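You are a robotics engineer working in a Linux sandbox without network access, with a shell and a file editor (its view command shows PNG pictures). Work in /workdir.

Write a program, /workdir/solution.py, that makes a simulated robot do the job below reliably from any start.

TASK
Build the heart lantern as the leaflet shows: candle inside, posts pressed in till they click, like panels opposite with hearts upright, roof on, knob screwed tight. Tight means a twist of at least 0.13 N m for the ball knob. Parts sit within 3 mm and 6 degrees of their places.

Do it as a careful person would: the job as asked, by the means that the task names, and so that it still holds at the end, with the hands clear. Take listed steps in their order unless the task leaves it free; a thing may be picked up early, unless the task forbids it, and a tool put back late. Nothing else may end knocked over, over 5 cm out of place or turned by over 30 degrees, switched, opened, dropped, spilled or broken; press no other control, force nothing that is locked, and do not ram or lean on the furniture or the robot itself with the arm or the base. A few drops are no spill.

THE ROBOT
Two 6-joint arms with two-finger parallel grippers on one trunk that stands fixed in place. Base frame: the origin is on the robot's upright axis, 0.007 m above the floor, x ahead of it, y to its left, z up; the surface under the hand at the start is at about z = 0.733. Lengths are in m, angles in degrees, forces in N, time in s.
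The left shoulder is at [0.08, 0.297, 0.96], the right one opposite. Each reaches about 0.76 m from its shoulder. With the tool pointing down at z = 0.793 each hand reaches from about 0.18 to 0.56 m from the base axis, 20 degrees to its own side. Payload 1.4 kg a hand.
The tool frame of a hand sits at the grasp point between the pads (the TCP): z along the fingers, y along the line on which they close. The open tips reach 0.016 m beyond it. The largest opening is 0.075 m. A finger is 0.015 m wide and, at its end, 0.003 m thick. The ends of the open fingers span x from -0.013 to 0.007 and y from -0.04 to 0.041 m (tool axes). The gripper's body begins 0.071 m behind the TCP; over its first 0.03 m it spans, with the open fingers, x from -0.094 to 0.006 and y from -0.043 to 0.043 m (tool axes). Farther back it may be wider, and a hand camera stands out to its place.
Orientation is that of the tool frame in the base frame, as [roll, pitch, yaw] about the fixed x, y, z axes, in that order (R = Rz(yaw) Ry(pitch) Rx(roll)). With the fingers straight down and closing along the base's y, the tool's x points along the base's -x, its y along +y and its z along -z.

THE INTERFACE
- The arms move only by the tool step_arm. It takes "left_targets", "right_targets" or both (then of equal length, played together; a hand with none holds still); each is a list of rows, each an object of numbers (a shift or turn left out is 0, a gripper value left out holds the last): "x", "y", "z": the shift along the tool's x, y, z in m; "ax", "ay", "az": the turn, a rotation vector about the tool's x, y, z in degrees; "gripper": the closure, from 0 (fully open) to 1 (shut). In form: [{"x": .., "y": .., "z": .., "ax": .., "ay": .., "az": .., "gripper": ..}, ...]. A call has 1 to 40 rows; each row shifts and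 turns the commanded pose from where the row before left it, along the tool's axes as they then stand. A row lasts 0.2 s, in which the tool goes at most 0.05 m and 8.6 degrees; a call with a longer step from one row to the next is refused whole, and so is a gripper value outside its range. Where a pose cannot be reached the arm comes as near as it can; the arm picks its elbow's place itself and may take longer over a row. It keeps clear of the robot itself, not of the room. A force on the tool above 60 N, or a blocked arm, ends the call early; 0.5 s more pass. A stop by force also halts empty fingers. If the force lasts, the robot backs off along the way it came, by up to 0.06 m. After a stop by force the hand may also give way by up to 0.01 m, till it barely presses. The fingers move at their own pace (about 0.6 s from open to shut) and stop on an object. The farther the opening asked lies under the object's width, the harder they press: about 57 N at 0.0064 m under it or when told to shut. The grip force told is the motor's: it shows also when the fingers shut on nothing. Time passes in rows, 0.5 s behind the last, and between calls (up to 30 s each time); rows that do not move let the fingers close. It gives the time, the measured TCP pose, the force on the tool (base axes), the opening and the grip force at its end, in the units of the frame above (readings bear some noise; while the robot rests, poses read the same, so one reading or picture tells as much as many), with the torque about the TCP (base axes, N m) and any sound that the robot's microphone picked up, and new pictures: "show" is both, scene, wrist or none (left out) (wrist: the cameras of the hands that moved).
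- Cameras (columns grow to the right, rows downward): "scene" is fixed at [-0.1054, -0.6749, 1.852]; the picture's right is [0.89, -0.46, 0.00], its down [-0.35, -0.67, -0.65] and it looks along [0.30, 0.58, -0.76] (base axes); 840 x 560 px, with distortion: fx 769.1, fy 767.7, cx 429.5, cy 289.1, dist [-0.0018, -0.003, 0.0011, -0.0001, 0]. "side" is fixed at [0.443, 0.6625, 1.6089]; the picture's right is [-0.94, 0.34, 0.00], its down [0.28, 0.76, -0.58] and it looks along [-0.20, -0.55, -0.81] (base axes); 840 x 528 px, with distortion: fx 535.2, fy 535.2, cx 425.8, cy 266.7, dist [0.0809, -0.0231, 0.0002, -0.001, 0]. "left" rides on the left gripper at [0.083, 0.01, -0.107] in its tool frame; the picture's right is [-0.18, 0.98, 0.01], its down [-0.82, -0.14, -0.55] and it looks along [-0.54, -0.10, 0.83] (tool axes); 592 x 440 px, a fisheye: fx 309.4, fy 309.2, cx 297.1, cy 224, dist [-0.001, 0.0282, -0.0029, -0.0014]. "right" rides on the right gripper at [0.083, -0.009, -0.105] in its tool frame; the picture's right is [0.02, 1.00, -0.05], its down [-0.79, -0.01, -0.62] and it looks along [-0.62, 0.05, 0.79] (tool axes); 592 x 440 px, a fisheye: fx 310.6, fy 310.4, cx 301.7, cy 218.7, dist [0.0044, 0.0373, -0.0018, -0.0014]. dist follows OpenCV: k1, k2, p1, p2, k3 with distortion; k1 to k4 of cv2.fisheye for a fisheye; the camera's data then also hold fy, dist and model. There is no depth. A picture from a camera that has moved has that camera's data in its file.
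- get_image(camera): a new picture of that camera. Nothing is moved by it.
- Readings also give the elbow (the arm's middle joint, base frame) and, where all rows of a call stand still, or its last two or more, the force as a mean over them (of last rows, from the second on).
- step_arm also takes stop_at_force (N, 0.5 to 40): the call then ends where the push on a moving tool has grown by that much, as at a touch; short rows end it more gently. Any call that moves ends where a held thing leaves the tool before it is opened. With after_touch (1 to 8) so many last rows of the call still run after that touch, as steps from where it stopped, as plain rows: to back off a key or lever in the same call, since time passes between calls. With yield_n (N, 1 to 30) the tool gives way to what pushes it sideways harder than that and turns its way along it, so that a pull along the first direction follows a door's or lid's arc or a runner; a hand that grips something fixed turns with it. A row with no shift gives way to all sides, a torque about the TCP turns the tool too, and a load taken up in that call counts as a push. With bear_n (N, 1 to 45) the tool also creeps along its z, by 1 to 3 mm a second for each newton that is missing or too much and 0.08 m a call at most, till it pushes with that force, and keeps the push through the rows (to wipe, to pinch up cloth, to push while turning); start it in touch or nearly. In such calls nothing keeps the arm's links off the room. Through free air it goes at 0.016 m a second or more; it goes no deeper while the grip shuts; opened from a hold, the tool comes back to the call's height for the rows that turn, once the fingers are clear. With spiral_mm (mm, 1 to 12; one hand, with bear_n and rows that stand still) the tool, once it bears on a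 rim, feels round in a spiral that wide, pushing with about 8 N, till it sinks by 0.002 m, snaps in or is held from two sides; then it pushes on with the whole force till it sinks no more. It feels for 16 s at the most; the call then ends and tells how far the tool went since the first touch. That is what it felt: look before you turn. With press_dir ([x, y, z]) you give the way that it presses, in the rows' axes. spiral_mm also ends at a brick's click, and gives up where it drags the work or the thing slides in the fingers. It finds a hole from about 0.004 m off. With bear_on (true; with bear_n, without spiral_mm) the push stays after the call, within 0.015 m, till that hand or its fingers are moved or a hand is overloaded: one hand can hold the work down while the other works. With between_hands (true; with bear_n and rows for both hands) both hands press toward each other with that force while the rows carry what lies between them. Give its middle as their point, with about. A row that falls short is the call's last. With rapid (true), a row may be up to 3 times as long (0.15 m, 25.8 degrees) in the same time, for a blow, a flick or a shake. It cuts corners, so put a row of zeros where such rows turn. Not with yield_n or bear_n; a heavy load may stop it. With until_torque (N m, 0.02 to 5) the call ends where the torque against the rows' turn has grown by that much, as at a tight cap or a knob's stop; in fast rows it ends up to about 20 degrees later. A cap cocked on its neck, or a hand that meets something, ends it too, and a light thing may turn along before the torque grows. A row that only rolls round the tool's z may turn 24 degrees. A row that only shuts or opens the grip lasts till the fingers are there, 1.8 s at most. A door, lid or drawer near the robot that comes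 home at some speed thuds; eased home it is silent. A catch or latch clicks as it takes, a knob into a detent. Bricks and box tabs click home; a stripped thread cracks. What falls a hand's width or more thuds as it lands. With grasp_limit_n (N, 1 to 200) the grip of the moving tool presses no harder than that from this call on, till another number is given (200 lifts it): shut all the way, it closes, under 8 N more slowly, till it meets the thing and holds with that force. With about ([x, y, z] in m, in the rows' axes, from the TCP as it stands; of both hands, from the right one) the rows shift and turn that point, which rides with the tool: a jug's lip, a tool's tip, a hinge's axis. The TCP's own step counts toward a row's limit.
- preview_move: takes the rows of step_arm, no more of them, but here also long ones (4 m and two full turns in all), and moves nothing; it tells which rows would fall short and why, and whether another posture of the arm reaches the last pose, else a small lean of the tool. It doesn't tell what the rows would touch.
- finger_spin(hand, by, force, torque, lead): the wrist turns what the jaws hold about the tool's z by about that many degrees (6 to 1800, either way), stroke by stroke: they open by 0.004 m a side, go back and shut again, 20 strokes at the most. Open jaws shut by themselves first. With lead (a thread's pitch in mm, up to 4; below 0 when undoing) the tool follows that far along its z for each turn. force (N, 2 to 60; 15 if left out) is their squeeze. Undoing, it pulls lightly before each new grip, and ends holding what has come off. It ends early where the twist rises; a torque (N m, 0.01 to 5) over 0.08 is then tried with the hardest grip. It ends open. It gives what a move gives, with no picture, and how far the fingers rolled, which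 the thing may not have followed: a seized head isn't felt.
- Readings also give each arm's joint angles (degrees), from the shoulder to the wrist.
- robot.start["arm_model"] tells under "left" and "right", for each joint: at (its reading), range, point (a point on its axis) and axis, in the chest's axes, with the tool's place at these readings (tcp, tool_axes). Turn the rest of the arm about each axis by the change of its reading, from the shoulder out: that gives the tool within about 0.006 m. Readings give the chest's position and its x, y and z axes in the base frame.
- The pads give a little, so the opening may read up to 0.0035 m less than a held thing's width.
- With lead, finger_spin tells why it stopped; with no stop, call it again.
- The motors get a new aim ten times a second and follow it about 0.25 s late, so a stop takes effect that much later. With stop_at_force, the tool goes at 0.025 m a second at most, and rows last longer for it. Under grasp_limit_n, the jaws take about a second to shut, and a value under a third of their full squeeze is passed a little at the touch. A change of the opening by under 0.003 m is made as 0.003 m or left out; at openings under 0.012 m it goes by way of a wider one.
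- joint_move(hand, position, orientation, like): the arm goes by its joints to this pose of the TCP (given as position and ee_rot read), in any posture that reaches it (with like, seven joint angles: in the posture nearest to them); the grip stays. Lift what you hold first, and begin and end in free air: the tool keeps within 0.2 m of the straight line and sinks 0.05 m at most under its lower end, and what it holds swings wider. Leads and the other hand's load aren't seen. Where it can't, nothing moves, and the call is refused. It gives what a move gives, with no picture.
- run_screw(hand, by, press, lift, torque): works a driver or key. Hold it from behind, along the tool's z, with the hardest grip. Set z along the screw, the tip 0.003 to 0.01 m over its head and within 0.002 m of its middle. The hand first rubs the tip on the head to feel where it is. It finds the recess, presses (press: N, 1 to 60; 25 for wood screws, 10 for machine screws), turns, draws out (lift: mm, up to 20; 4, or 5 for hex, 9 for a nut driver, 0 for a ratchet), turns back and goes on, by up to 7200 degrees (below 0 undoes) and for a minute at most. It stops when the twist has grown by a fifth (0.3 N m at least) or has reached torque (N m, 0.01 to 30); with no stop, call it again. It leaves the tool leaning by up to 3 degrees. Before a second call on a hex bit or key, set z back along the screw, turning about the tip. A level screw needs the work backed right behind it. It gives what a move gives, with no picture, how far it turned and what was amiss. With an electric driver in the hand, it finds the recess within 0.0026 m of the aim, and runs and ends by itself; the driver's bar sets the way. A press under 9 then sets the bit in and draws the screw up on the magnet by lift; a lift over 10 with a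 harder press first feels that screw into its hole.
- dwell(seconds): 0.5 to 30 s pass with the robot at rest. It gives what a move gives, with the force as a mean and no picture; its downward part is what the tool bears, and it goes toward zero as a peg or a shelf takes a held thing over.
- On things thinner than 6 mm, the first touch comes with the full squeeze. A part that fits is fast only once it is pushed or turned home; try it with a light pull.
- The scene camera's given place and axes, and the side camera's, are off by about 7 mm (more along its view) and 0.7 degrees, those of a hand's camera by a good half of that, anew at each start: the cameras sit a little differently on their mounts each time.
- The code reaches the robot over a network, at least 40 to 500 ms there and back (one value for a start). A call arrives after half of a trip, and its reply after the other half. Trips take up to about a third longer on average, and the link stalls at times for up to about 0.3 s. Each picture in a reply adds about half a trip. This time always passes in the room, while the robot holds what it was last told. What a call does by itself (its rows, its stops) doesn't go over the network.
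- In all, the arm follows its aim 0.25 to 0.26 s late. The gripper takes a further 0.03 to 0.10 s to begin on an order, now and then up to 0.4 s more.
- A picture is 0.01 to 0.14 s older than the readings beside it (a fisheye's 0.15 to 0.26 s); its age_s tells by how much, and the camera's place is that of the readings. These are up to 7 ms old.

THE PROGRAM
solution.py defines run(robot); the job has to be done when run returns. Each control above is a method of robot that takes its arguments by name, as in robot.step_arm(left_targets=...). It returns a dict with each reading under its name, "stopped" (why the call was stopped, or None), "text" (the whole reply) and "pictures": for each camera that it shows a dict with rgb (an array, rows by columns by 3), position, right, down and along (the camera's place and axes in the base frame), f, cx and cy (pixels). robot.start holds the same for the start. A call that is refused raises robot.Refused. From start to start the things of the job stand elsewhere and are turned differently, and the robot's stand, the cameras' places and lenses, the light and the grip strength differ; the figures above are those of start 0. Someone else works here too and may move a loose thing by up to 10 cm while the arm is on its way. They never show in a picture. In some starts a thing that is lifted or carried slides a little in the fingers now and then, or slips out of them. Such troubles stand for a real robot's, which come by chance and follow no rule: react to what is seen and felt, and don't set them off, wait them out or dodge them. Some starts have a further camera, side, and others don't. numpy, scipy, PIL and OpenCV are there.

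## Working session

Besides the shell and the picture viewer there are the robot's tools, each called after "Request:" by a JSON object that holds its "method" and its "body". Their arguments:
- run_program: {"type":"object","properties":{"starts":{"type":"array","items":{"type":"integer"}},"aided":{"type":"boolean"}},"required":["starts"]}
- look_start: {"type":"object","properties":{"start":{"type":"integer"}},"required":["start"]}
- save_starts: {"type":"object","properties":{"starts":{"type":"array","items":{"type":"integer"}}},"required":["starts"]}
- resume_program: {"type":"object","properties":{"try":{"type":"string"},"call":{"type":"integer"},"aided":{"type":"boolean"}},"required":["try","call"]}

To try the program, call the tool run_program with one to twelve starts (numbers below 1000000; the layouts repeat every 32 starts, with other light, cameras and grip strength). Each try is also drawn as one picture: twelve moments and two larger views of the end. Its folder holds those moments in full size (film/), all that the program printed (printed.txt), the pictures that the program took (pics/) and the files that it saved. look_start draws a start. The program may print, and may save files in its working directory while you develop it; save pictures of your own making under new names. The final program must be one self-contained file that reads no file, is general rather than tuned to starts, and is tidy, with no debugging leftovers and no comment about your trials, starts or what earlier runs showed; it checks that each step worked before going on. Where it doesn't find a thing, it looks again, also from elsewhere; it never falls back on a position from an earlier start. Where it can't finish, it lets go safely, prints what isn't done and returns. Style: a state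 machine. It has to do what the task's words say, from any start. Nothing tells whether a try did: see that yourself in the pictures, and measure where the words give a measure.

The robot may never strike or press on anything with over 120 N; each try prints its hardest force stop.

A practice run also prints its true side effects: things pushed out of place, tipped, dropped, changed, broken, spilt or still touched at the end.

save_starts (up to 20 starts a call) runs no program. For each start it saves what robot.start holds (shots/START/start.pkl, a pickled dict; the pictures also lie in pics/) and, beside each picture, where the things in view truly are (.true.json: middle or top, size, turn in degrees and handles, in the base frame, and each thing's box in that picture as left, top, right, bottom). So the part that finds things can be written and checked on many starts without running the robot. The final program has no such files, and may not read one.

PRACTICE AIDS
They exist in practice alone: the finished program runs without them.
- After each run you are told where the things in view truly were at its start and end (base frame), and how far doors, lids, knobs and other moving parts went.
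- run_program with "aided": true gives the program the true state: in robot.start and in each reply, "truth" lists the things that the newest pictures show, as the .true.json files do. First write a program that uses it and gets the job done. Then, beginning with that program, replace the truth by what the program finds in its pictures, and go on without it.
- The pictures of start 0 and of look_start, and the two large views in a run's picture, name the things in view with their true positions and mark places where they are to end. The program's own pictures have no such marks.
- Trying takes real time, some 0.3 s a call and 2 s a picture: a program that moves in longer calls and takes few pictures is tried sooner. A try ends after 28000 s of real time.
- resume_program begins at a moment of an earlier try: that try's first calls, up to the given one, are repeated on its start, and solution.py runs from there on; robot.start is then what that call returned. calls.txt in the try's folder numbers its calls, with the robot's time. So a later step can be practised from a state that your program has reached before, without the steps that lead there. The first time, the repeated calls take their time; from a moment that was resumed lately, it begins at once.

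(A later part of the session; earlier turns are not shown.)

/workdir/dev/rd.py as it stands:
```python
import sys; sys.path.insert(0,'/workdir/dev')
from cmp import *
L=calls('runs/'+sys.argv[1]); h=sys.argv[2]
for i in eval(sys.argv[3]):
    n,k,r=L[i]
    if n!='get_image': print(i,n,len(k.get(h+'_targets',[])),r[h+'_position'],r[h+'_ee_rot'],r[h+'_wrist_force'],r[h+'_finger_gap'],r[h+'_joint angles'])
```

Request:
{"method": "run_program", "body": {"starts": [1062,1047,1056,1064,1063,1061,1055,1058,1059,1069,1074,1048]}}

```text
start 1062: the program ran to its end; ended at 2112 s after 1067 calls; force stops 0; side effects: none; picture: runs/036_start1062/film.png
truly, at the start (base frame, m): lantern base middle [0.347, 0.104, 0.759], turned 171.0 degrees; flameless candle middle [0.544, 0.16, 0.784], turned -68.0 degrees; lantern panel middle [0.404, 0.237, 0.808], turned -58.0 degrees; lantern panel middle [0.449, 0.265, 0.808], turned -58.0 degrees; lantern panel middle [0.539, 0.322, 0.808], turned -58.0 degrees; lantern panel middle [0.499, 0.284, 0.808], turned -58.0 degrees; lantern roof middle [0.36, -0.288, 0.779], turned 43.0 degrees; lantern post middle [0.516, -0.107, 0.816], turned 179.0 degrees; lantern post middle [0.516, -0.165, 0.816], turned -94.0 degrees; lantern post middle [0.516, -0.223, 0.816], turned -97.0 degrees; lantern post middle [0.515, -0.281, 0.816], turned 173.0 degrees; ball knob middle [0.667, -0.245, 0.75], turned 70.0 degrees; lantern project board middle [0.421, 0.061, 0.739], turned -91.0 degrees; panel rack middle [0.471, 0.279, 0.757], turned 32.0 degrees; pink t-shirt middle [0.455, -0.741, 0.763], its own corners (two of the hem, then the upper outer ends) [[0.392, -0.722, 0.737], [0.42, -0.81, 0.737], [0.45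, -0.837, 0.736], [0.412, -0.659, 0.736]], the middle of its top edge [0.554, -0.763, 0.737], 20% lying open; post rack middle [0.516, -0.194, 0.754], turned -90.0 degrees
truly, at the end (base frame, m): lantern base middle [0.352, 0.111, 0.759], turned 162.0 degrees; flameless candle middle [0.351, 0.111, 0.807], turned 140.0 degrees; lantern panel middle [0.337, 0.065, 0.824], turned -18.0 degrees; lantern panel middle [0.306, 0.126, 0.824], turned -108.0 degrees; lantern panel middle [0.398, 0.096, 0.824], turned -108.0 degrees; lantern panel middle [0.367, 0.157, 0.824], turned -18.0 degrees; lantern roof middle [0.352, 0.111, 0.908], turned 70.0 degrees; lantern post middle [0.413, 0.141, 0.819], turned -109.0 degrees; lantern post middle [0.383, 0.05, 0.819], turned -19.0 degrees; lantern post middle [0.291, 0.08, 0.819], turned -108.0 degrees; lantern post middle [0.322, 0.172, 0.819], turned -108.0 degrees; ball knob middle [0.352, 0.111, 0.947], turned -80.0 degrees; panel rack middle [0.468, 0.278, 0.757], turned 31.0 degrees; post rack middle [0.514, -0.193, 0.754], turned -90.0 degrees
Setback no arm can bring the knob to its place

start 1047: the program ran to its end; ended at 2069 s after 1233 calls; force stops 0; side effects: none; picture: runs/036_start1047/film.png
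truly, at the start (base frame, m): lantern base middle [0.482, -0.082, 0.77], turned 7.0 degrees; flameless candle middle [0.537, 0.105, 0.796], turned 130.0 degrees; lantern panel middle [0.466, 0.27, 0.822], turned -16.0 degrees; lantern panel middle [0.457, 0.237, 0.822], turned 165.0 degrees; lantern panel middle [0.421, 0.107, 0.822], turned 165.0 degrees; lantern panel middle [0.436, 0.161, 0.822], turned 164.0 degrees; lantern roof middle [0.318, -0.374, 0.791], turned 77.0 degrees; lantern post middle [0.522, -0.398, 0.831], turned -77.0 degrees; lantern post middle [0.508, -0.338, 0.831], turned -161.0 degrees; lantern post middle [0.495, -0.278, 0.831], turned -167.0 degrees; lantern post middle [0.481, -0.218, 0.831], turned -71.0 degrees; ball knob middle [0.633, -0.303, 0.759], turned 21.0 degrees; panel rack middle [0.443, 0.189, 0.769], turned 74.0 degrees; post rack middle [0.501, -0.308, 0.765], turned 103.0 degrees
truly, at the end (base frame, m): lantern base middle [0.335, -0.046, 0.77], turned -8.0 degrees; flameless candle middle [0.335, -0.046, 0.821], turned 168.0 degrees; lantern panel middle [0.386, -0.053, 0.839], turned -98.0 degrees; lantern panel middle [0.327, -0.096, 0.839], turned 172.0 degrees; lantern panel middle [0.341, 0.005, 0.839], turned 172.0 degrees; lantern panel middle [0.284, -0.038, 0.839], turned 83.0 degrees; lantern roof middle [0.335, -0.046, 0.929], turned -9.0 degrees; lantern post middle [0.379, -0.103, 0.834], turned -98.0 degrees; lantern post middle [0.277, -0.089, 0.834], turned 172.0 degrees; lantern post middle [0.291, 0.012, 0.834], turned -98.0 degrees; lantern post middle [0.393, -0.002, 0.834], turned -98.0 degrees; ball knob middle [0.335, -0.046, 0.97], turned -17.0 degrees; post rack middle [0.501, -0.308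, 0.765], turned 103.0 degrees; panel rack middle [0.443, 0.188, 0.769], turned 74.0 degrees

start 1056: the program ran to its end; ended at 1852 s after 948 calls; force stops 0; side effects: none; picture: runs/036_start1056/film.png
truly, at the start (base frame, m): lantern base middle [0.402, 0.194, 0.758], turned 76.0 degrees; flameless candle middle [0.28, 0.068, 0.785], turned 42.0 degrees; lantern panel middle [0.319, 0.303, 0.811], turned 0.0 degrees; lantern panel middle [0.305, 0.376, 0.811], turned 0.0 degrees; lantern panel middle [0.305, 0.491, 0.811], turned 180.0 degrees; lantern panel middle [0.308, 0.412, 0.811], turned -1.0 degrees; lantern roof middle [0.366, -0.203, 0.779], turned -76.0 degrees; lantern post middle [0.508, -0.159, 0.82], turned -81.0 degrees; lantern post middle [0.505, -0.096, 0.82], turned 99.0 degrees; lantern post middle [0.502, -0.033, 0.82], turned -174.0 degrees; lantern post middle [0.498, 0.03, 0.82], turned -87.0 degrees; ball knob middle [0.181, 0.248, 0.756], turned 86.0 degrees; lantern project board middle [0.338, 0.171, 0.737], turned -78.0 degrees; panel rack middle [0.305, 0.405, 0.756], turned 90.0 degrees; post rack middle [0.503, -0.064, 0.752], turned 93.0 degrees; lantern leaflet middle [0.667, 0.228, 0.865], turned -90.0 degrees
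truly, at the end (base frame, m): lantern base middle [0.404, 0.176, 0.758], turned 0.0 degrees; flameless candle middle [0.404, 0.175, 0.81], turned -170.0 degrees; lantern panel middle [0.404, 0.229, 0.828], turned -1.0 degrees; lantern panel middle [0.351, 0.176, 0.828], turned -90.0 degrees; lantern panel middle [0.457, 0.175, 0.828], turned 89.0 degrees; lantern panel middle [0.404, 0.123, 0.828], turned -1.0 degrees; lantern roof middle [0.405, 0.177, 0.92], turned -1.0 degrees; lantern post middle [0.352, 0.229, 0.824], turned 0.0 degrees; lantern post middle [0.351, 0.124, 0.824], turned 180.0 degrees; lantern post middle [0.457, 0.228, 0.824], turned -180.0 degrees; lantern post middle [0.456, 0.123, 0.824], turned 179.0 degrees; ball knob middle [0.405, 0.177, 0.962], turned 91.0 degrees; panel rack middle [0.305, 0.405, 0.756], turned 90.0 degrees; lantern project board middle [0.339, 0.171, 0.737], turned -78.0 degrees
Setback the left arm fell short on its way

start 1064: the program ran to its end; ended at 1720 s after 1089 calls; force stops 0; side effects: none; picture: runs/036_start1064/film.png
truly, at the start (base frame, m): lantern base middle [0.418, 0.092, 0.764], turned -81.0 degrees; flameless candle middle [0.189, 0.24, 0.791], turned 100.0 degrees; lantern panel middle [0.344, 0.352, 0.819], turned 6.0 degrees; lantern panel middle [0.362, 0.256, 0.819], turned 8.0 degrees; lantern panel middle [0.37, 0.197, 0.819], turned 8.0 degrees; lantern panel middle [0.374, 0.292, 0.819], turned 7.0 degrees; lantern roof middle [0.293, -0.302, 0.786], turned 82.0 degrees; lantern post middle [0.458, -0.301, 0.828], turned 15.0 degrees; lantern post middle [0.449, -0.237, 0.828], turned -166.0 degrees; lantern post middle [0.44, -0.173, 0.828],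 turned 13.0 degrees; lantern post middle [0.43, -0.109, 0.828], turned 14.0 degrees; ball knob middle [0.334, -0.062, 0.762], turned 33.0 degrees; lantern project board middle [0.334, 0.057, 0.743], turned -86.0 degrees; post rack middle [0.444, -0.205, 0.759], turned 98.0 degrees; panel rack middle [0.358, 0.286, 0.762], turned 98.0 degrees; lantern leaflet middle [0.646, 0.117, 0.865], turned -87.0 degrees
truly, at the end (base frame, m): lantern base middle [0.418, 0.091, 0.764], turned -88.0 degrees; flameless candle middle [0.418, 0.092, 0.817], turned -36.0 degrees; lantern panel middle [0.364, 0.09, 0.836], turned -88.0 degrees; lantern panel middle [0.419, 0.038, 0.836], turned 2.0 degrees; lantern panel middle [0.416, 0.145, 0.836], turned 2.0 degrees; lantern panel middle [0.472, 0.093, 0.836], turned -88.0 degrees; lantern roof middle [0.418, 0.091, 0.931], turned 0.0 degrees; lantern post middle [0.473, 0.039, 0.831], turned 1.0 degrees; lantern post middle [0.366, 0.036, 0.831], turned -179.0 degrees; lantern post middle [0.363, 0.143, 0.831], turned 91.0 degrees; lantern post middle [0.47, 0.146, 0.831], turned 91.0 degrees; ball knob middle [0.418, 0.091, 0.974], turned -8.0 degrees; panel rack middle [0.358, 0.285, 0.762], turned 98.0 degrees; post rack middle [0.444, -0.205, 0.759], turned 98.0 degrees

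start 1063: the program ran to its end; ended at 2018 s after 1137 calls; force stops 0; side effects: none; picture: runs/036_start1063/film.png
truly, at the start (base frame, m): lantern base middle [0.339, 0.129, 0.756], turned -18.0 degrees; flameless candle middle [0.185, 0.147, 0.782], turned 19.0 degrees; lantern panel middle [0.317, 0.464, 0.809], turned -168.0 degrees; lantern panel middle [0.317, 0.423, 0.809], turned -169.0 degrees; lantern panel middle [0.354, 0.297, 0.809], turned -168.0 degrees; lantern panel middle [0.341, 0.324, 0.809], turned -157.0 degrees; lantern roof middle [0.378, -0.172, 0.777], turned -102.0 degrees; lantern post middle [0.53, -0.18, 0.817], turned -77.0 degrees; lantern post middle [0.515, -0.12, 0.817], turned 13.0 degrees; lantern post middle [0.501, -0.059, 0.817], turned -173.0 degrees; lantern post middle [0.487, 0.002, 0.817], turned -173.0 degrees; ball knob middle [0.232, 0.027, 0.754], turned 123.0 degrees; lantern project board middle [0.343, 0.13, 0.736], turned -80.0 degrees; panel rack middle [0.336, 0.38, 0.754], turned -78.0 degrees; post rack middle [0.508, -0.089, 0.751], turned 103.0 degrees; lantern leaflet middle [0.674, 0.221, 0.856], turned -80.0 degrees
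truly, at the end (base frame, m): lantern base middle [0.352, 0.067, 0.756], turned -90.0 degrees; flameless candle middle [0.351, 0.067, 0.807], turned 55.0 degrees; lantern panel middle [0.352, 0.015, 0.825], turned -180.0 degrees; lantern panel middle [0.403, 0.068, 0.825], turned 90.0 degrees; lantern panel middle [0.3, 0.067, 0.825], turned 90.0 degrees; lantern panel middle [0.351, 0.119, 0.825], turned -179.0 degrees; lantern roof middle [0.352, 0.067, 0.916], turned -89.0 degrees; lantern post middle [0.3, 0.118, 0.821], turned 0.0 degrees; lantern post middle [0.404, 0.016, 0.821], turned 0.0 degrees; lantern post middle [0.3, 0.015, 0.821], turned -180.0 degrees; lantern post middle [0.403, 0.119, 0.821], turned -180.0 degrees; ball knob middle [0.352, -0.11, 0.754], turned 55.0 degrees; panel rack middle [0.336, 0.38, 0.754], turned -78.0 degrees; lantern project board middle [0.343, 0.13, 0.736], turned -80.0 degrees
Setback the left arm finds no free way
Setback the left arm finds no free way
Setback the left arm finds no free way
Setback the right arm finds no free way
Setback the right arm finds no free way
Setback the left arm finds no free way
Setback no arm can bring the knob to its place
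Not done: the knob is not in its place.

start 1061: the simulator could not run this start; take another

start 1055: the program ran to its end; ended at 1432 s after 913 calls; force stops 0; side effects: none; picture: runs/036_start1055/film.png
truly, at the start (base frame, m): lantern base middle [0.434, -0.141, 0.755], turned 145.0 degrees; flameless candle middle [0.571, 0.239, 0.782], turned -118.0 degrees; lantern panel middle [0.618, 0.06, 0.808], turned 63.0 degrees; lantern panel middle [0.568, 0.085, 0.808], turned -117.0 degrees; lantern panel middle [0.466, 0.136, 0.808], turned 63.0 degrees; lantern panel middle [0.496, 0.11, 0.808], turned -113.0 degrees; lantern roof middle [0.317, -0.38, 0.777], turned -114.0 degrees; lantern post middle [0.437, -0.489, 0.817], turned -117.0 degrees; lantern post middle [0.465, -0.434, 0.817], turned -117.0 degrees; lantern post middle [0.493, -0.379, 0.817], turned 147.0 degrees; lantern post middle [0.52, -0.324, 0.817], turned -117.0 degrees; ball knob middle [0.416, -0.288, 0.754], turned -15.0 degrees; post rack middle [0.479, -0.406, 0.75], turned 63.0 degrees; lantern project board middle [0.444, -0.132, 0.735], turned -102.0 degrees; panel rack middle [0.542, 0.098, 0.754], turned -27.0 degrees
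truly, at the end (base frame, m): lantern base middle [0.434, -0.142, 0.755], turned 144.0 degrees; flameless candle middle [0.434, -0.143, 0.806], turned -175.0 degrees; lantern panel middle [0.476, -0.173, 0.824], turned 54.0 degrees; lantern panel middle [0.464, -0.1, 0.824], turned 144.0 degrees; lantern panel middle [0.404, -0.184, 0.824], turned -36.0 degrees; lantern panel middle [0.392, -0.112, 0.824], turned -126.0 degrees; lantern roof middle [0.434, -0.142, 0.914], turned -127.0 degrees; lantern post middle [0.363, -0.154, 0.82], turned 144.0 degrees; lantern post middle [0.506, -0.13, 0.82], turned 144.0 degrees; lantern post middle [0.446, -0.214, 0.82], turned 53.0 degrees; lantern post middle [0.423, -0.07, 0.82], turned -125.0 degrees; ball knob middle [0.434, -0.142, 0.956], turned -63.0 degrees; post rack middle [0.479, -0.406, 0.75], turned 63.0 degrees; lantern project board middle [0.444, -0.132, 0.735], turned -102.0 degrees

start 1058: the program ran to its end; ended at 2323 s after 1416 calls; force stops 0; side effects: none; picture: runs/036_start1058/film.png
truly, at the start (base frame, m): lantern base middle [0.375, -0.019, 0.773], turned -97.0 degrees; flameless candle middle [0.412, 0.313, 0.798], turned -117.0 degrees; lantern panel middle [0.568, 0.153, 0.823], turned 94.0 degrees; lantern panel middle [0.53, 0.156, 0.823], turned 95.0 degrees; lantern panel middle [0.422, 0.146, 0.823], turned 95.0 degrees; lantern panel middle [0.476, 0.151, 0.823], turned 95.0 degrees; lantern roof middle [0.334, -0.331, 0.793], turned 8.0 degrees; lantern post middle [0.498, -0.424, 0.832], turned -89.0 degrees; lantern post middle [0.497, -0.365, 0.832], turned -173.0 degrees; lantern post middle [0.496, -0.306, 0.832], turned -5.0 degrees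; lantern post middle [0.495, -0.247, 0.832], turned -89.0 degrees; ball knob middle [0.382, -0.207, 0.772], turned -71.0 degrees; post rack middle [0.496, -0.335, 0.768], turned 91.0 degrees; lantern project board middle [0.432, -0.053, 0.754], turned -101.0 degrees; panel rack middle [0.503, 0.154, 0.772], turned -175.0 degrees
truly, at the end (base frame, m): lantern base middle [0.364, -0.02, 0.773], turned -89.0 degrees; flameless candle middle [0.363, -0.02, 0.822], turned -125.0 degrees; lantern panel middle [0.414, -0.02, 0.839], turned 91.0 degrees; lantern panel middle [0.364, -0.07, 0.839], turned -179.0 degrees; lantern panel middle [0.363, 0.028, 0.839], turned -179.0 degrees; lantern panel middle [0.315, -0.021, 0.839], turned 91.0 degrees; lantern roof middle [0.364, -0.02, 0.925], turned 0.0 degrees; lantern post middle [0.414, -0.068, 0.835], turned -89.0 degrees; lantern post middle [0.316, -0.07, 0.835], turned -179.0 degrees; lantern post middle [0.314, 0.028, 0.835], turned 91.0 degrees; lantern post middle [0.413, 0.03, 0.835], turned -89.0 degrees; ball knob middle [0.364, -0.02, 0.964], turned 100.0 degrees; post rack middle [0.495, -0.335, 0.768], turned 91.0 degrees; panel rack middle [0.503, 0.153, 0.772], turned -175.0 degrees
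Setback the grey panel is not where it was
Setback the grey panel is not where it was
Setback the right arm fell short of its aim
Setback the right arm finds no free way

start 1059: the program ran to its end; ended at 1738 s after 985 calls; force stops 0; side effects: none; picture: runs/036_start1059/film.png
truly, at the start (base frame, m): lantern base middle [0.414, -0.138, 0.765], turned -128.0 degrees; flameless candle middle [0.542, -0.157, 0.791], turned 54.0 degrees; lantern panel middle [0.491, 0.189, 0.817], turned 173.0 degrees; lantern panel middle [0.478, 0.107, 0.817], turned -174.0 degrees; lantern panel middle [0.472, 0.024, 0.817], turned 173.0 degrees; lantern panel middle [0.478, 0.079, 0.817], turned 173.0 degrees; lantern roof middle [0.278, -0.47, 0.786], turned 110.0 degrees; lantern post middle [0.438, -0.462, 0.825], turned -107.0 degrees; lantern post middle [0.456, -0.405, 0.825], turned -11.0 degrees; lantern post middle [0.473, -0.347, 0.825], turned 162.0 degrees; lantern post middle [0.491, -0.289, 0.825], turned 67.0 degrees; ball knob middle [0.307, -0.05, 0.764], turned 29.0 degrees; post rack middle [0.464, -0.376, 0.76], turned 73.0 degrees; lantern project board middle [0.416, -0.137, 0.746], turned -101.0 degrees; panel rack middle [0.481, 0.106, 0.764], turned -97.0 degrees; lantern leaflet middle [0.708, -0.197, 0.869], turned -96.0 degrees
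truly, at the end (base frame, m): lantern base middle [0.414, -0.139, 0.765], turned -129.0 degrees; flameless candle middle [0.414, -0.138, 0.815], turned 95.0 degrees; lantern panel middle [0.446, -0.099, 0.833], turned 141.0 degrees; lantern panel middle [0.375, -0.107, 0.833], turned -129.0 degrees; lantern panel middle [0.453, -0.17, 0.833], turned -129.0 degrees; lantern panel middle [0.383, -0.178, 0.833], turned 141.0 degrees; lantern roof middle [0.414, -0.139, 0.921], turned 140.0 degrees; lantern post middle [0.343, -0.146, 0.828], turned -39.0 degrees; lantern post middle [0.485, -0.131, 0.828], turned 141.0 degrees; lantern post middle [0.407, -0.068, 0.828], turned 141.0 degrees; lantern post middle [0.422, -0.209, 0.828], turned -38.0 degrees; ball knob middle [0.414, -0.139, 0.961], turned 96.0 degrees; post rack middle [0.464, -0.376, 0.76], turned 73.0 degrees; lantern project board middle [0.416, -0.137, 0.746], turned -101.0 degrees

start 1069: the program ran to its end; ended at 1524 s after 889 calls; force stops 0; side effects: none; picture: runs/036_start1069/film.png
truly, at the start (base frame, m): lantern base middle [0.314, 0.035, 0.756], turned 116.0 degrees; flameless candle middle [0.55, 0.204, 0.781], turned -131.0 degrees; lantern panel middle [0.453, 0.424, 0.807], turned 156.0 degrees; lantern panel middle [0.408, 0.325, 0.807], turned -24.0 degrees; lantern panel middle [0.419, 0.356, 0.807], turned -17.0 degrees; lantern panel middle [0.386, 0.275, 0.807], turned -24.0 degrees; lantern roof middle [0.404, -0.17, 0.776], turned -44.0 degrees; lantern post middle [0.573, -0.212, 0.815], turned -72.0 degrees; lantern post middle [0.555, -0.155, 0.815], turned -72.0 degrees; lantern post middle [0.537, -0.098, 0.815], turned -66.0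 degrees; lantern post middle [0.519, -0.042, 0.815], turned -76.0 degrees; ball knob middle [0.301, 0.242, 0.754], turned 63.0 degrees; lantern project board middle [0.42, 0.124, 0.736], turned -86.0 degrees; panel rack middle [0.419, 0.349, 0.755], turned 66.0 degrees; post rack middle [0.546, -0.127, 0.751], turned 108.0 degrees; pink t-shirt middle [0.525, -0.689, 0.76], its own corners (two of the hem, then the upper outer ends) [[0.461, -0.677, 0.733], [0.497, -0.761, 0.733], [0.529, -0.786, 0.733], [0.475, -0.611, 0.733]], the middle of its top edge [0.627, -0.702, 0.734], 20% lying open
truly, at the end (base frame, m): lantern base middle [0.316, 0.038, 0.756], turned 115.0 degrees; flameless candle middle [0.316, 0.039, 0.805], turned -134.0 degrees; lantern panel middle [0.271, 0.018, 0.823], turned 115.0 degrees; lantern panel middle [0.295, 0.084, 0.823], turned 25.0 degrees; lantern panel middle [0.336, -0.007, 0.823], turned 25.0 degrees; lantern panel middle [0.361, 0.059, 0.823], turned -65.0 degrees; lantern roof middle [0.317, 0.039, 0.909], turned -65.0 degrees; lantern post middle [0.292, -0.027, 0.818], turned -65.0 degrees; lantern post middle [0.25, 0.062, 0.818], turned 25.0 degrees; lantern post middle [0.382, 0.014, 0.818], turned -64.0 degrees; lantern post middle [0.34, 0.104, 0.818], turned -66.0 degrees; ball knob middle [0.317, 0.039, 0.949], turned 20.0 degrees; panel rack middle [0.419, 0.349, 0.755], turned 66.0 degrees; lantern project board middle [0.42, 0.124, 0.736], turned -86.0 degrees; pink t-shirt middle [0.525, -0.689, 0.76], its own corners (two of the hem, then the upper outer ends) [[0.461, -0.677, 0.733], [0.497, -0.761, 0.733], [0.529, -0.786, 0.733], [0.475, -0.611, 0.733]], the middle of its top edge [0.627, -0.702, 0.734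], 20% lying open

start 1074: the program ran to its end; ended at 1393 s after 823 calls; force stops 0; side effects: none; picture: runs/036_start1074/film.png
truly, at the start (base frame, m): lantern base middle [0.3, -0.198, 0.757], turned 96.0 degrees; flameless candle middle [0.535, 0.034, 0.781], turned 132.0 degrees; lantern panel middle [0.414, 0.145, 0.805], turned -166.0 degrees; lantern panel middle [0.427, 0.095, 0.805], turned -166.0 degrees; lantern panel middle [0.452, -0.005, 0.805], turned -166.0 degrees; lantern panel middle [0.428, 0.069, 0.805], turned -162.0 degrees; lantern roof middle [0.283, -0.374, 0.777], turned 169.0 degrees; lantern post middle [0.439, -0.471, 0.813], turned -100.0 degrees; lantern post middle [0.449, -0.416, 0.813], turned 77.0 degrees; lantern post middle [0.459, -0.36, 0.813], turned -100.0 degrees; lantern post middle [0.469, -0.305, 0.813], turned 176.0 degrees; ball knob middle [0.526, -0.183, 0.756], turned -53.0 degrees; post rack middle [0.454, -0.388, 0.753], turned 80.0 degrees; lantern project board middle [0.379, -0.15, 0.739], turned -99.0 degrees; panel rack middle [0.433, 0.07, 0.756], turned -76.0 degrees
truly, at the end (base frame, m): lantern base middle [0.298, -0.196, 0.757], turned 94.0 degrees; flameless candle middle [0.297, -0.196, 0.804], turned 105.0 degrees; lantern panel middle [0.251, -0.199, 0.82], turned 94.0 degrees; lantern panel middle [0.302, -0.242, 0.82], turned -176.0 degrees; lantern panel middle [0.294, -0.149, 0.82], turned -176.0 degrees; lantern panel middle [0.345, -0.192, 0.82], turned -86.0 degrees; lantern roof middle [0.298, -0.196, 0.902], turned 93.0 degrees; lantern post middle [0.248, -0.153, 0.816], turned 4.0 degrees; lantern post middle [0.255, -0.246, 0.816], turned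 95.0 degrees; lantern post middle [0.348, -0.239, 0.816], turned 94.0 degrees; lantern post middle [0.341, -0.146, 0.816], turned -176.0 degrees; ball knob middle [0.298, -0.196, 0.939], turned 132.0 degrees; post rack middle [0.453, -0.387, 0.753], turned 80.0 degrees; lantern project board middle [0.379, -0.15, 0.739], turned -99.0 degrees

start 1048: the program ran to its end; ended at 1548 s after 872 calls; force stops 0; side effects: none; picture: runs/036_start1048/film.png
truly, at the start (base frame, m): lantern base middle [0.399, 0.176, 0.766], turned -6.0 degrees; flameless candle middle [0.559, 0.335, 0.789], turned -101.0 degrees; lantern panel middle [0.335, 0.343, 0.813], turned -81.0 degrees; lantern panel middle [0.386, 0.351, 0.813], turned -81.0 degrees; lantern panel middle [0.486, 0.366, 0.813], turned -81.0 degrees; lantern panel middle [0.436, 0.359, 0.813], turned -81.0 degrees; lantern roof middle [0.408, -0.043, 0.785], turned -27.0 degrees; lantern post middle [0.542, -0.178, 0.821], turned 79.0 degrees; lantern post middle [0.547, -0.123, 0.821], turned 1.0 degrees; lantern post middle [0.552, -0.068, 0.821], turned -89.0 degrees; lantern post middle [0.557, -0.012, 0.821], turned 1.0 degrees; ball knob middle [0.642, -0.086, 0.756], turned 84.0 degrees; panel rack middle [0.411, 0.355, 0.764], turned 9.0 degrees; lantern project board middle [0.422, 0.134, 0.747], turned -81.0 degrees; post rack middle [0.55, -0.095, 0.761], turned 85.0 degrees
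truly, at the end (base frame, m): lantern base middle [0.397, 0.175, 0.766], turned -13.0 degrees; flameless candle middle [0.397, 0.175, 0.811], turned -142.0 degrees; lantern panel middle [0.351, 0.186, 0.828], turned 77.0 degrees; lantern panel middle [0.407, 0.22, 0.828], turned 167.0 degrees; lantern panel middle [0.386, 0.131, 0.828], turned 167.0 degrees; lantern panel middle [0.442, 0.164, 0.828], turned -103.0 degrees; lantern roof middle [0.396, 0.175, 0.909], turned 75.0 degrees; lantern post middle [0.362, 0.231, 0.823], turned 77.0 degrees; lantern post middle [0.341, 0.141, 0.823], turned 76.0 degrees; lantern post middle [0.431, 0.12, 0.823], turned -15.0 degrees; lantern post middle [0.452, 0.21, 0.823], turned -15.0 degrees; ball knob middle [0.396, 0.175, 0.946], turned 90.0 degrees; panel rack middle [0.41, 0.355, 0.764], turned 9.0 degrees; lantern project board middle [0.422, 0.134, 0.747], turned -81.0 degrees
```

```bash
cd /workdir && export OMP_NUM_THREADS=1 OPENBLAS_NUM_THREADS=1 && for s in 1062 1047 1056 1063 1058; do python3 dev/brief.py 036_start$s 90 | sed -e 's/<[0-9]* CONFIRM[^>]*>//g' | cut -c1-2300; done
```

```text
036_start1062 |50:candL15.|89:postR25.21N |134:palmL521 |161:postR35.21N |207:palmL527 |236:postR15.21N |282:palmL524 |310:postR15.21 |356:paneL15.|402:paneL15.|448:paneL20.|497:paneL15. SITS [-0.66 2.43 -0.15 -1.15 0.55 0.54]|545:roofR30.|585:knobR35(-0.82) <621 HOLE [0 0 1.] [-0.94 0.19 0.29] 73.0 1.4> <621 RIGHTING right [0.37 -0.11] tilt 35 30 [0.43 0.11 0.9] -0.87> <640 RIGHTING right [0.37 -0.11] tilt 20 5 [0.02 0.01 1.] -0.0> <670 HOLE [-0.32 0.31 0.9] [-0.03 0.02 1.] 2.0 1.41> <670 SETBACK no arm can bring the knob to its place> |720:knobL15 <751 HOLE [0 0 1.] [0 0 1.] 0.0 1.27>|751:knobL15. <774 STROKE 0 180 10.0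 -0.1163293800910373> <1067 FINISH 0> x13  3 4 6 -2 6 -2 9 19 12 41  [0.19 -0.1 6.85] base 82.7  [0.32 -0.01 0.67] base 70.0
036_start1047 |84:candL20.|123:postR15.15 |167:postR15.15 |212:postR15.18 |257:postR15.21N |302:palmR524 |330:paneL45.|384:paneL25.|430:paneL25.|476:paneL35. SITS [1.16 3.47 -0.21 -0.5 -0.89 0.38]|523:paneR30. SITS [2.54 1.56 -0.11 -0.08 -2.07 -0.32]|571:paneR30. SITS [1.69 2.23 -0.09 -0.78 -1.34 0.36]|623:paneR30.|670:roofR15.|708:knobR25 <740 HOLE [0 0 1.] [0 0 -1.] 180.0 0.84> <740 RIGHTING right [0.51 -0.01] tilt 25 35 [-0.22 0.84 -0.5] -4.92> <759 RIGHTING left [0.29 0.27] tilt 55 35 [-0.17 -0.53 0.83] -1.68> <789 HOLE [-0.77 0.41 -0.49] [-0.73 0.4 -0.56] 124.0 0.71> <789 RIGHTING left [0.29 0.27] tilt 55 35 [-0.23 -0.56 0.8] -1.66> <808 RIGHTING left [0.31 0.28] tilt 25 10 [0.04 -0.08 1.] -0.47> <837 HOLE [-0.24 0.56 0.79] [-0.22 0.67 0.71] 45.0 1.41> <837 RIGHTING left [0.31 0.29] tilt 25 20 [0.09 -0.11 0.99] -0.58>|856:knobR40 <888 HOLE [0 0 1.] [-0.08 0.11 0.99] 8.0 1.41>|888:knobR40. <911 STROKE 1 90 15.0 -0.080079353829354> <1233 FINISH 0> x20  7 21 10 58  [-0.06 0.05 5.29] base 0.1  [0.05 0.13 0.6] base -8.1
036_start1056  <14 REACH ['left hand out of reach, approached as far as the arm can: row 24 (row 24: the a> <16 REACH ['left hand out of reach, approached as far as the arm can: row 2 (row 2: the arm> <18 REACH ['left hand out of reach, approached as far as the arm can: row 1 (row 1: the arm> <18 SETBACK the left arm fell short on its way>|74:knobL30relay|144:candL15.|182:postR45.12 |225:postR25 <242 NOWAY left>.15 |268:postL35.12 |311:postL25.12 |354:paneL15.|400:paneL15.|445:paneL25.|491:paneL45.|538:roofL35.|578:knobL15 <609 HOLE [0 0 1.] [0.1 0.04 0.99] 6.0 0.61>|609:knobL15. <633 STROKE 0 135 10.0 -0.2641737355632147> <948 FINISH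 0> x16  10 7 8 11 4 11 32  [0.32 -0.18 6.43] base -0.5  [-0.16 -0.09 0.67] base -3.4
036_start1063 |89:candL15(-0.86).|128:postL30.21N |175:palmL533 |207:postR15.21N |252:palmL536 |284:postR20.21N |331:palmL530 |362:postR15.21N |407:palmL1033 |438:paneL30. SITS [-0.11 -4.13 -0.28 -0.22 -0.16 0.06]|484:paneL30.|531:paneL15.|578:paneL20.|623:paneL25.|670:roofR20.|711:knobL15(-1.67) <712 NOWAY left> <712 SETBACK the left arm finds no free way> |768:knobL20(-1.65) <769 NOWAY left> <769 SETBACK the left arm finds no free way> |825:knobL10relay <826 NOWAY left> <826 SETBACK the left arm finds no free way> |882:knobR50(-1.99) <883 NOWAY right> <883 SETBACK the right arm finds no free way> |939:knobR50(-1.97) <940 NOWAY right> <940 SETBACK the right arm finds no free way> |996:knobL0relay(-0.83) <997 NOWAY left> <997 SETBACK the left arm finds no free way> |1053:knobL20relay(-0.86) <1085 HOLE [0 0 1.] [0 0 1.] 0.0 1.18> <1085 SETBACK no arm can bring the knob to its place>  <1137 FINISH 1>
036_start1058 |50:candL15.|89:postR25.21N |136:palmL1533 |167:postR15.21N |215:palmL533 |246:postR15.21N |293:palmR530 |323:postR15.21N |370:palmR536 |402:paneL25.|450:paneL25.|496:paneL40.|544:paneL60(-2.26). SITS [1.95 -2.13 -1.66 -0.31 0.28 0.1]|590:paneR35 <601   look base [0.86 0] [0 0 0 0 0 0] grey panel [0.45 0.44 0.62 12.] [-4.9 -0.6 -0.2 -0.> <601 SETBACK the grey panel is not where it was>  658 SURVEY 0.981 [('grey panel', np.float64(0.37))]|658:paneR50 <669   look grey panel [0.44 0.46 0.55 12.] [0 0 0 0 0 0] al [0.84 0.16] [0.53 0.48] MISSIN> <669 SETBACK the grey panel is not where it was>  726 SURVEY 0.982 [('grey panel', np.float64(0.36))]|726:paneR60(-2.78) <746 REACH ['right hand out of reach, approached as far as the arm can: row 3 (row 3: the a> <746 SETBACK the right arm fell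 short of its aim>  802 SURVEY 0.982 [('grey panel', np.float64(0.46))]|802:paneR30 <836 NOWAY right> <836 SETBACK the right arm finds no free way>  <868 BASE [np.float64(0.42), np.float64(0.44)] [-11.14 -1.5 -0.22 0 0 7.75]>|868:paneR28.|898:roofR15.|941:knobR35 <976 HOLE [0 0 1.] [0 0 1.] 0.0 1.33>|976:knobR35. <1001 STROKE 1 75 15.0 -0.34048094199503126> <1416 FINISH 0> x28  9 18 18 26 21 33  [0.33 0.13 6.13] base 0.6  [-0.04 0.13 0.56] base 0.7
```

```bash
cd /workdir && awk '$1>=636 && $1<=722' runs/036_start1062/dbg.txt | cut -c1-200; echo; grep REACH runs/036_start1056/dbg.txt | cut -c1-220; python3 dev/rd.py 036_start1056 left "range(9,17)" | cut -c1-200; echo; awk '$1>=1080' runs/036_start1063/dbg.txt | cut -c1-200; awk '$1<=89' runs/036_start1063/dbg.txt | grep -v look | cut -c1-200
```

```text
638   look knob [0.35 0.98 0.84 4.] [-5.7 -2.3 -1. 0 0 0] al [0.7 0] [0.76 0] 
640 STATE choose
640 RIGHTING right [0.37 -0.11] tilt 20 5 [0.02 0.01 1.] -0.0
640 STATE reach
645   look knob [1. 0] [0.2 -0.5 -0.1 0 0 0] al [0.8 0] [0.83 0.24] 
645 STATE take
651   look knob [0.85 0.96 0.75 4.] [0.6 0.1 -2. 0 0 0] al [0.81 0.08] [0.88 0] 
651    slip [-1.8 -0.6 1.4 0 0 0.2]
652    gap 0.0279 29.0 60.1
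656   look knob [0.95 0] [0.6 0 -1.1 0 0 0] al [0.82 0] [0.88 0.12] 
656 STATE show_knob
670    ball left 0.78 [-2.4 -5.45 0.63] 0.7
670    ball right 0.79 [-0.08 1.89 -0.31] -0.0
670    ball left 0.69 [-1.48 -11.63 1.89] 0.7
670    ball right 0.32 [-0.1 2.66 1.96] -0.0
670    ball left 0.8 [-2.66 -6.8 1.58] 0.0
670    ball right 0.77 [5.42 0.3 0.26] -0.0
670 HOLE [-0.32 0.31 0.9] [-0.03 0.02 1.] 2.0 1.41
670 SETBACK no arm can bring the knob to its place
670 STATE recover
675 STATE survey
701 CONFIRM ba85 ca*100 po*91 po*88 po*85 po*79 pi*74 gr*100 pi*100 gr*89 ro*83 kn71 po97 pa93
701 SURVEY 0.968 []
701 STATE choose
701 STATE line_up
706   look knob [0.95 0] [0 0 0 0 0 0] al [0.75 0.09] [0.9 0.09] 
711   look knob [0.95 0] [0 0 0 0 0 0] al [0.73 0] [0.83 0] 
711 STATE set_down
712 STATE release
718   look knob [1. 0] [3.3 0 -0.4 0 0 0] al [0.74 0] [0.85 0.04] 
720 STATE choose
720 PLAN knob left seat 0 tilt 15 0.0
720 STATE reach

14 REACH ['left hand out of reach, approached as far as the arm can: row 24 (row 24: the arm would meet the other arm; short by 0.007 m and 3.0 degrees)']
16 REACH ['left hand out of reach, approached as far as the arm can: row 2 (row 2: the arm would meet the other arm; short by 0.006 m and 1.0 degrees)']
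18 REACH ['left hand out of reach, approached as far as the arm can: row 1 (row 1: the arm would meet the other arm; short by 0.006 m and 1.0 degrees)']
10 step_arm 18 [0.4426, 0.1604, 0.9724] [169.1, 16.3, 83.9] [0.6, -0.2, -0.7] 0.0749 [20.7, 18.7, 0.0, 84.3, 62.0, 77.3, -72.2]
11 dwell 0 [0.4426, 0.1605, 0.9724] [169.1, 16.3, 83.9] [1.2, 0.0, -0.8] 0.0749 [20.7, 18.7, 0.0, 84.3, 62.0, 77.3, -72.2]
13 step_arm 25 [0.3664, 0.0476, 0.9908] [-173.3, 14.7, 173.1] [3.9, 1.9, -0.5] 0.0749 [37.0, 21.4, 0.0, 76.2, 66.4, 91.5, 29.0]
14 joint_move 0 [0.3666, 0.0495, 0.9902] [-173.8, 14.6, 173.1] [-1.9, 1.8, -1.8] 0.0749 [36.9, 21.4, 0.0, 76.2, 66.6, 91.9, 29.0]
15 step_arm 3 [0.3644, 0.0483, 0.9908] [-173.8, 14.2, 174.9] [-0.6, 2.5, 0.2] 0.0749 [37.2, 21.4, 0.0, 76.0, 67.2, 92.1, 31.0]
16 joint_move 0 [0.3643, 0.0508, 0.9911] [-174.2, 14.1, 174.9] [0.8, -1.0, 0.9] 0.0749 [37.0, 21.4, 0.0, 76.0, 67.5, 92.4, 30.8]

1085    ball left 0.73 [0.5 4. 1.5] -0.0
1085    ball right 0.77 [-3.66 10.67 -1.66] 0.7
1085    ball left 0.64 [0.27 -0.32 -1.69] -0.0
1085    ball right 0.72 [0.61 8.05 -4.46] 0.7
1085    ball left 0.71 [7.7 -0.9 -0.4] -0.0
1085    ball right 0.8 [-7.76 0 -0.51] -0.0
1085 HOLE [0 0 1.] [0 0 1.] 0.0 1.18
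1085 SETBACK no arm can bring the knob to its place
1085 STATE recover
1090 STATE survey
1116 CONFIRM ba84 ca*100 po*100 po*75 po*87 po*88 pi*100 gr*100 pi*100 gr*98 ro*76 kn62 po99 pa88
1116 SURVEY 1.037 []
1116 STATE choose
1116 STATE line_up
1121   look knob [0.56 0.88 0.67 4.] [2.6 0.3 -2.4 0 0 0] al [0.86 0] [0.86 0.11] 
1126   look knob [0.85 0.83 0.71 4.] [-0.8 0 0.7 0 0 0] al [0.85 0.09] [0.85 0] 
1126 STATE set_down
1127 STATE release
1133   look knob [0.98 0] [-0.6 0.1 -0.4 0 0 0] al [0.86 0] [0.82 0] 
1135 STATE choose
1135 STATE finish
1137 FINISH 1
0 STATE survey
50 SURVEY 1.035 []
50 STATE choose
50 PROSPECTS -11.5
50    best -1.2
50 STATE reach
55 STATE take
61    slip [-1.7 -0.8 0.4 0.1 -0.2 -0.4]
62    gap 0.0542 55.9 58.0
66 STATE line_up
77    approach [-1.2 1.6 -1.2 0.4 0.2 0]
80 STATE set_down
81 STATE release
89 STATE choose
89 PROSPECTS -1.3
89    best 1.1
89 PLAN candle left seat 0 tilt 15 -0.86
89 STATE reach
```

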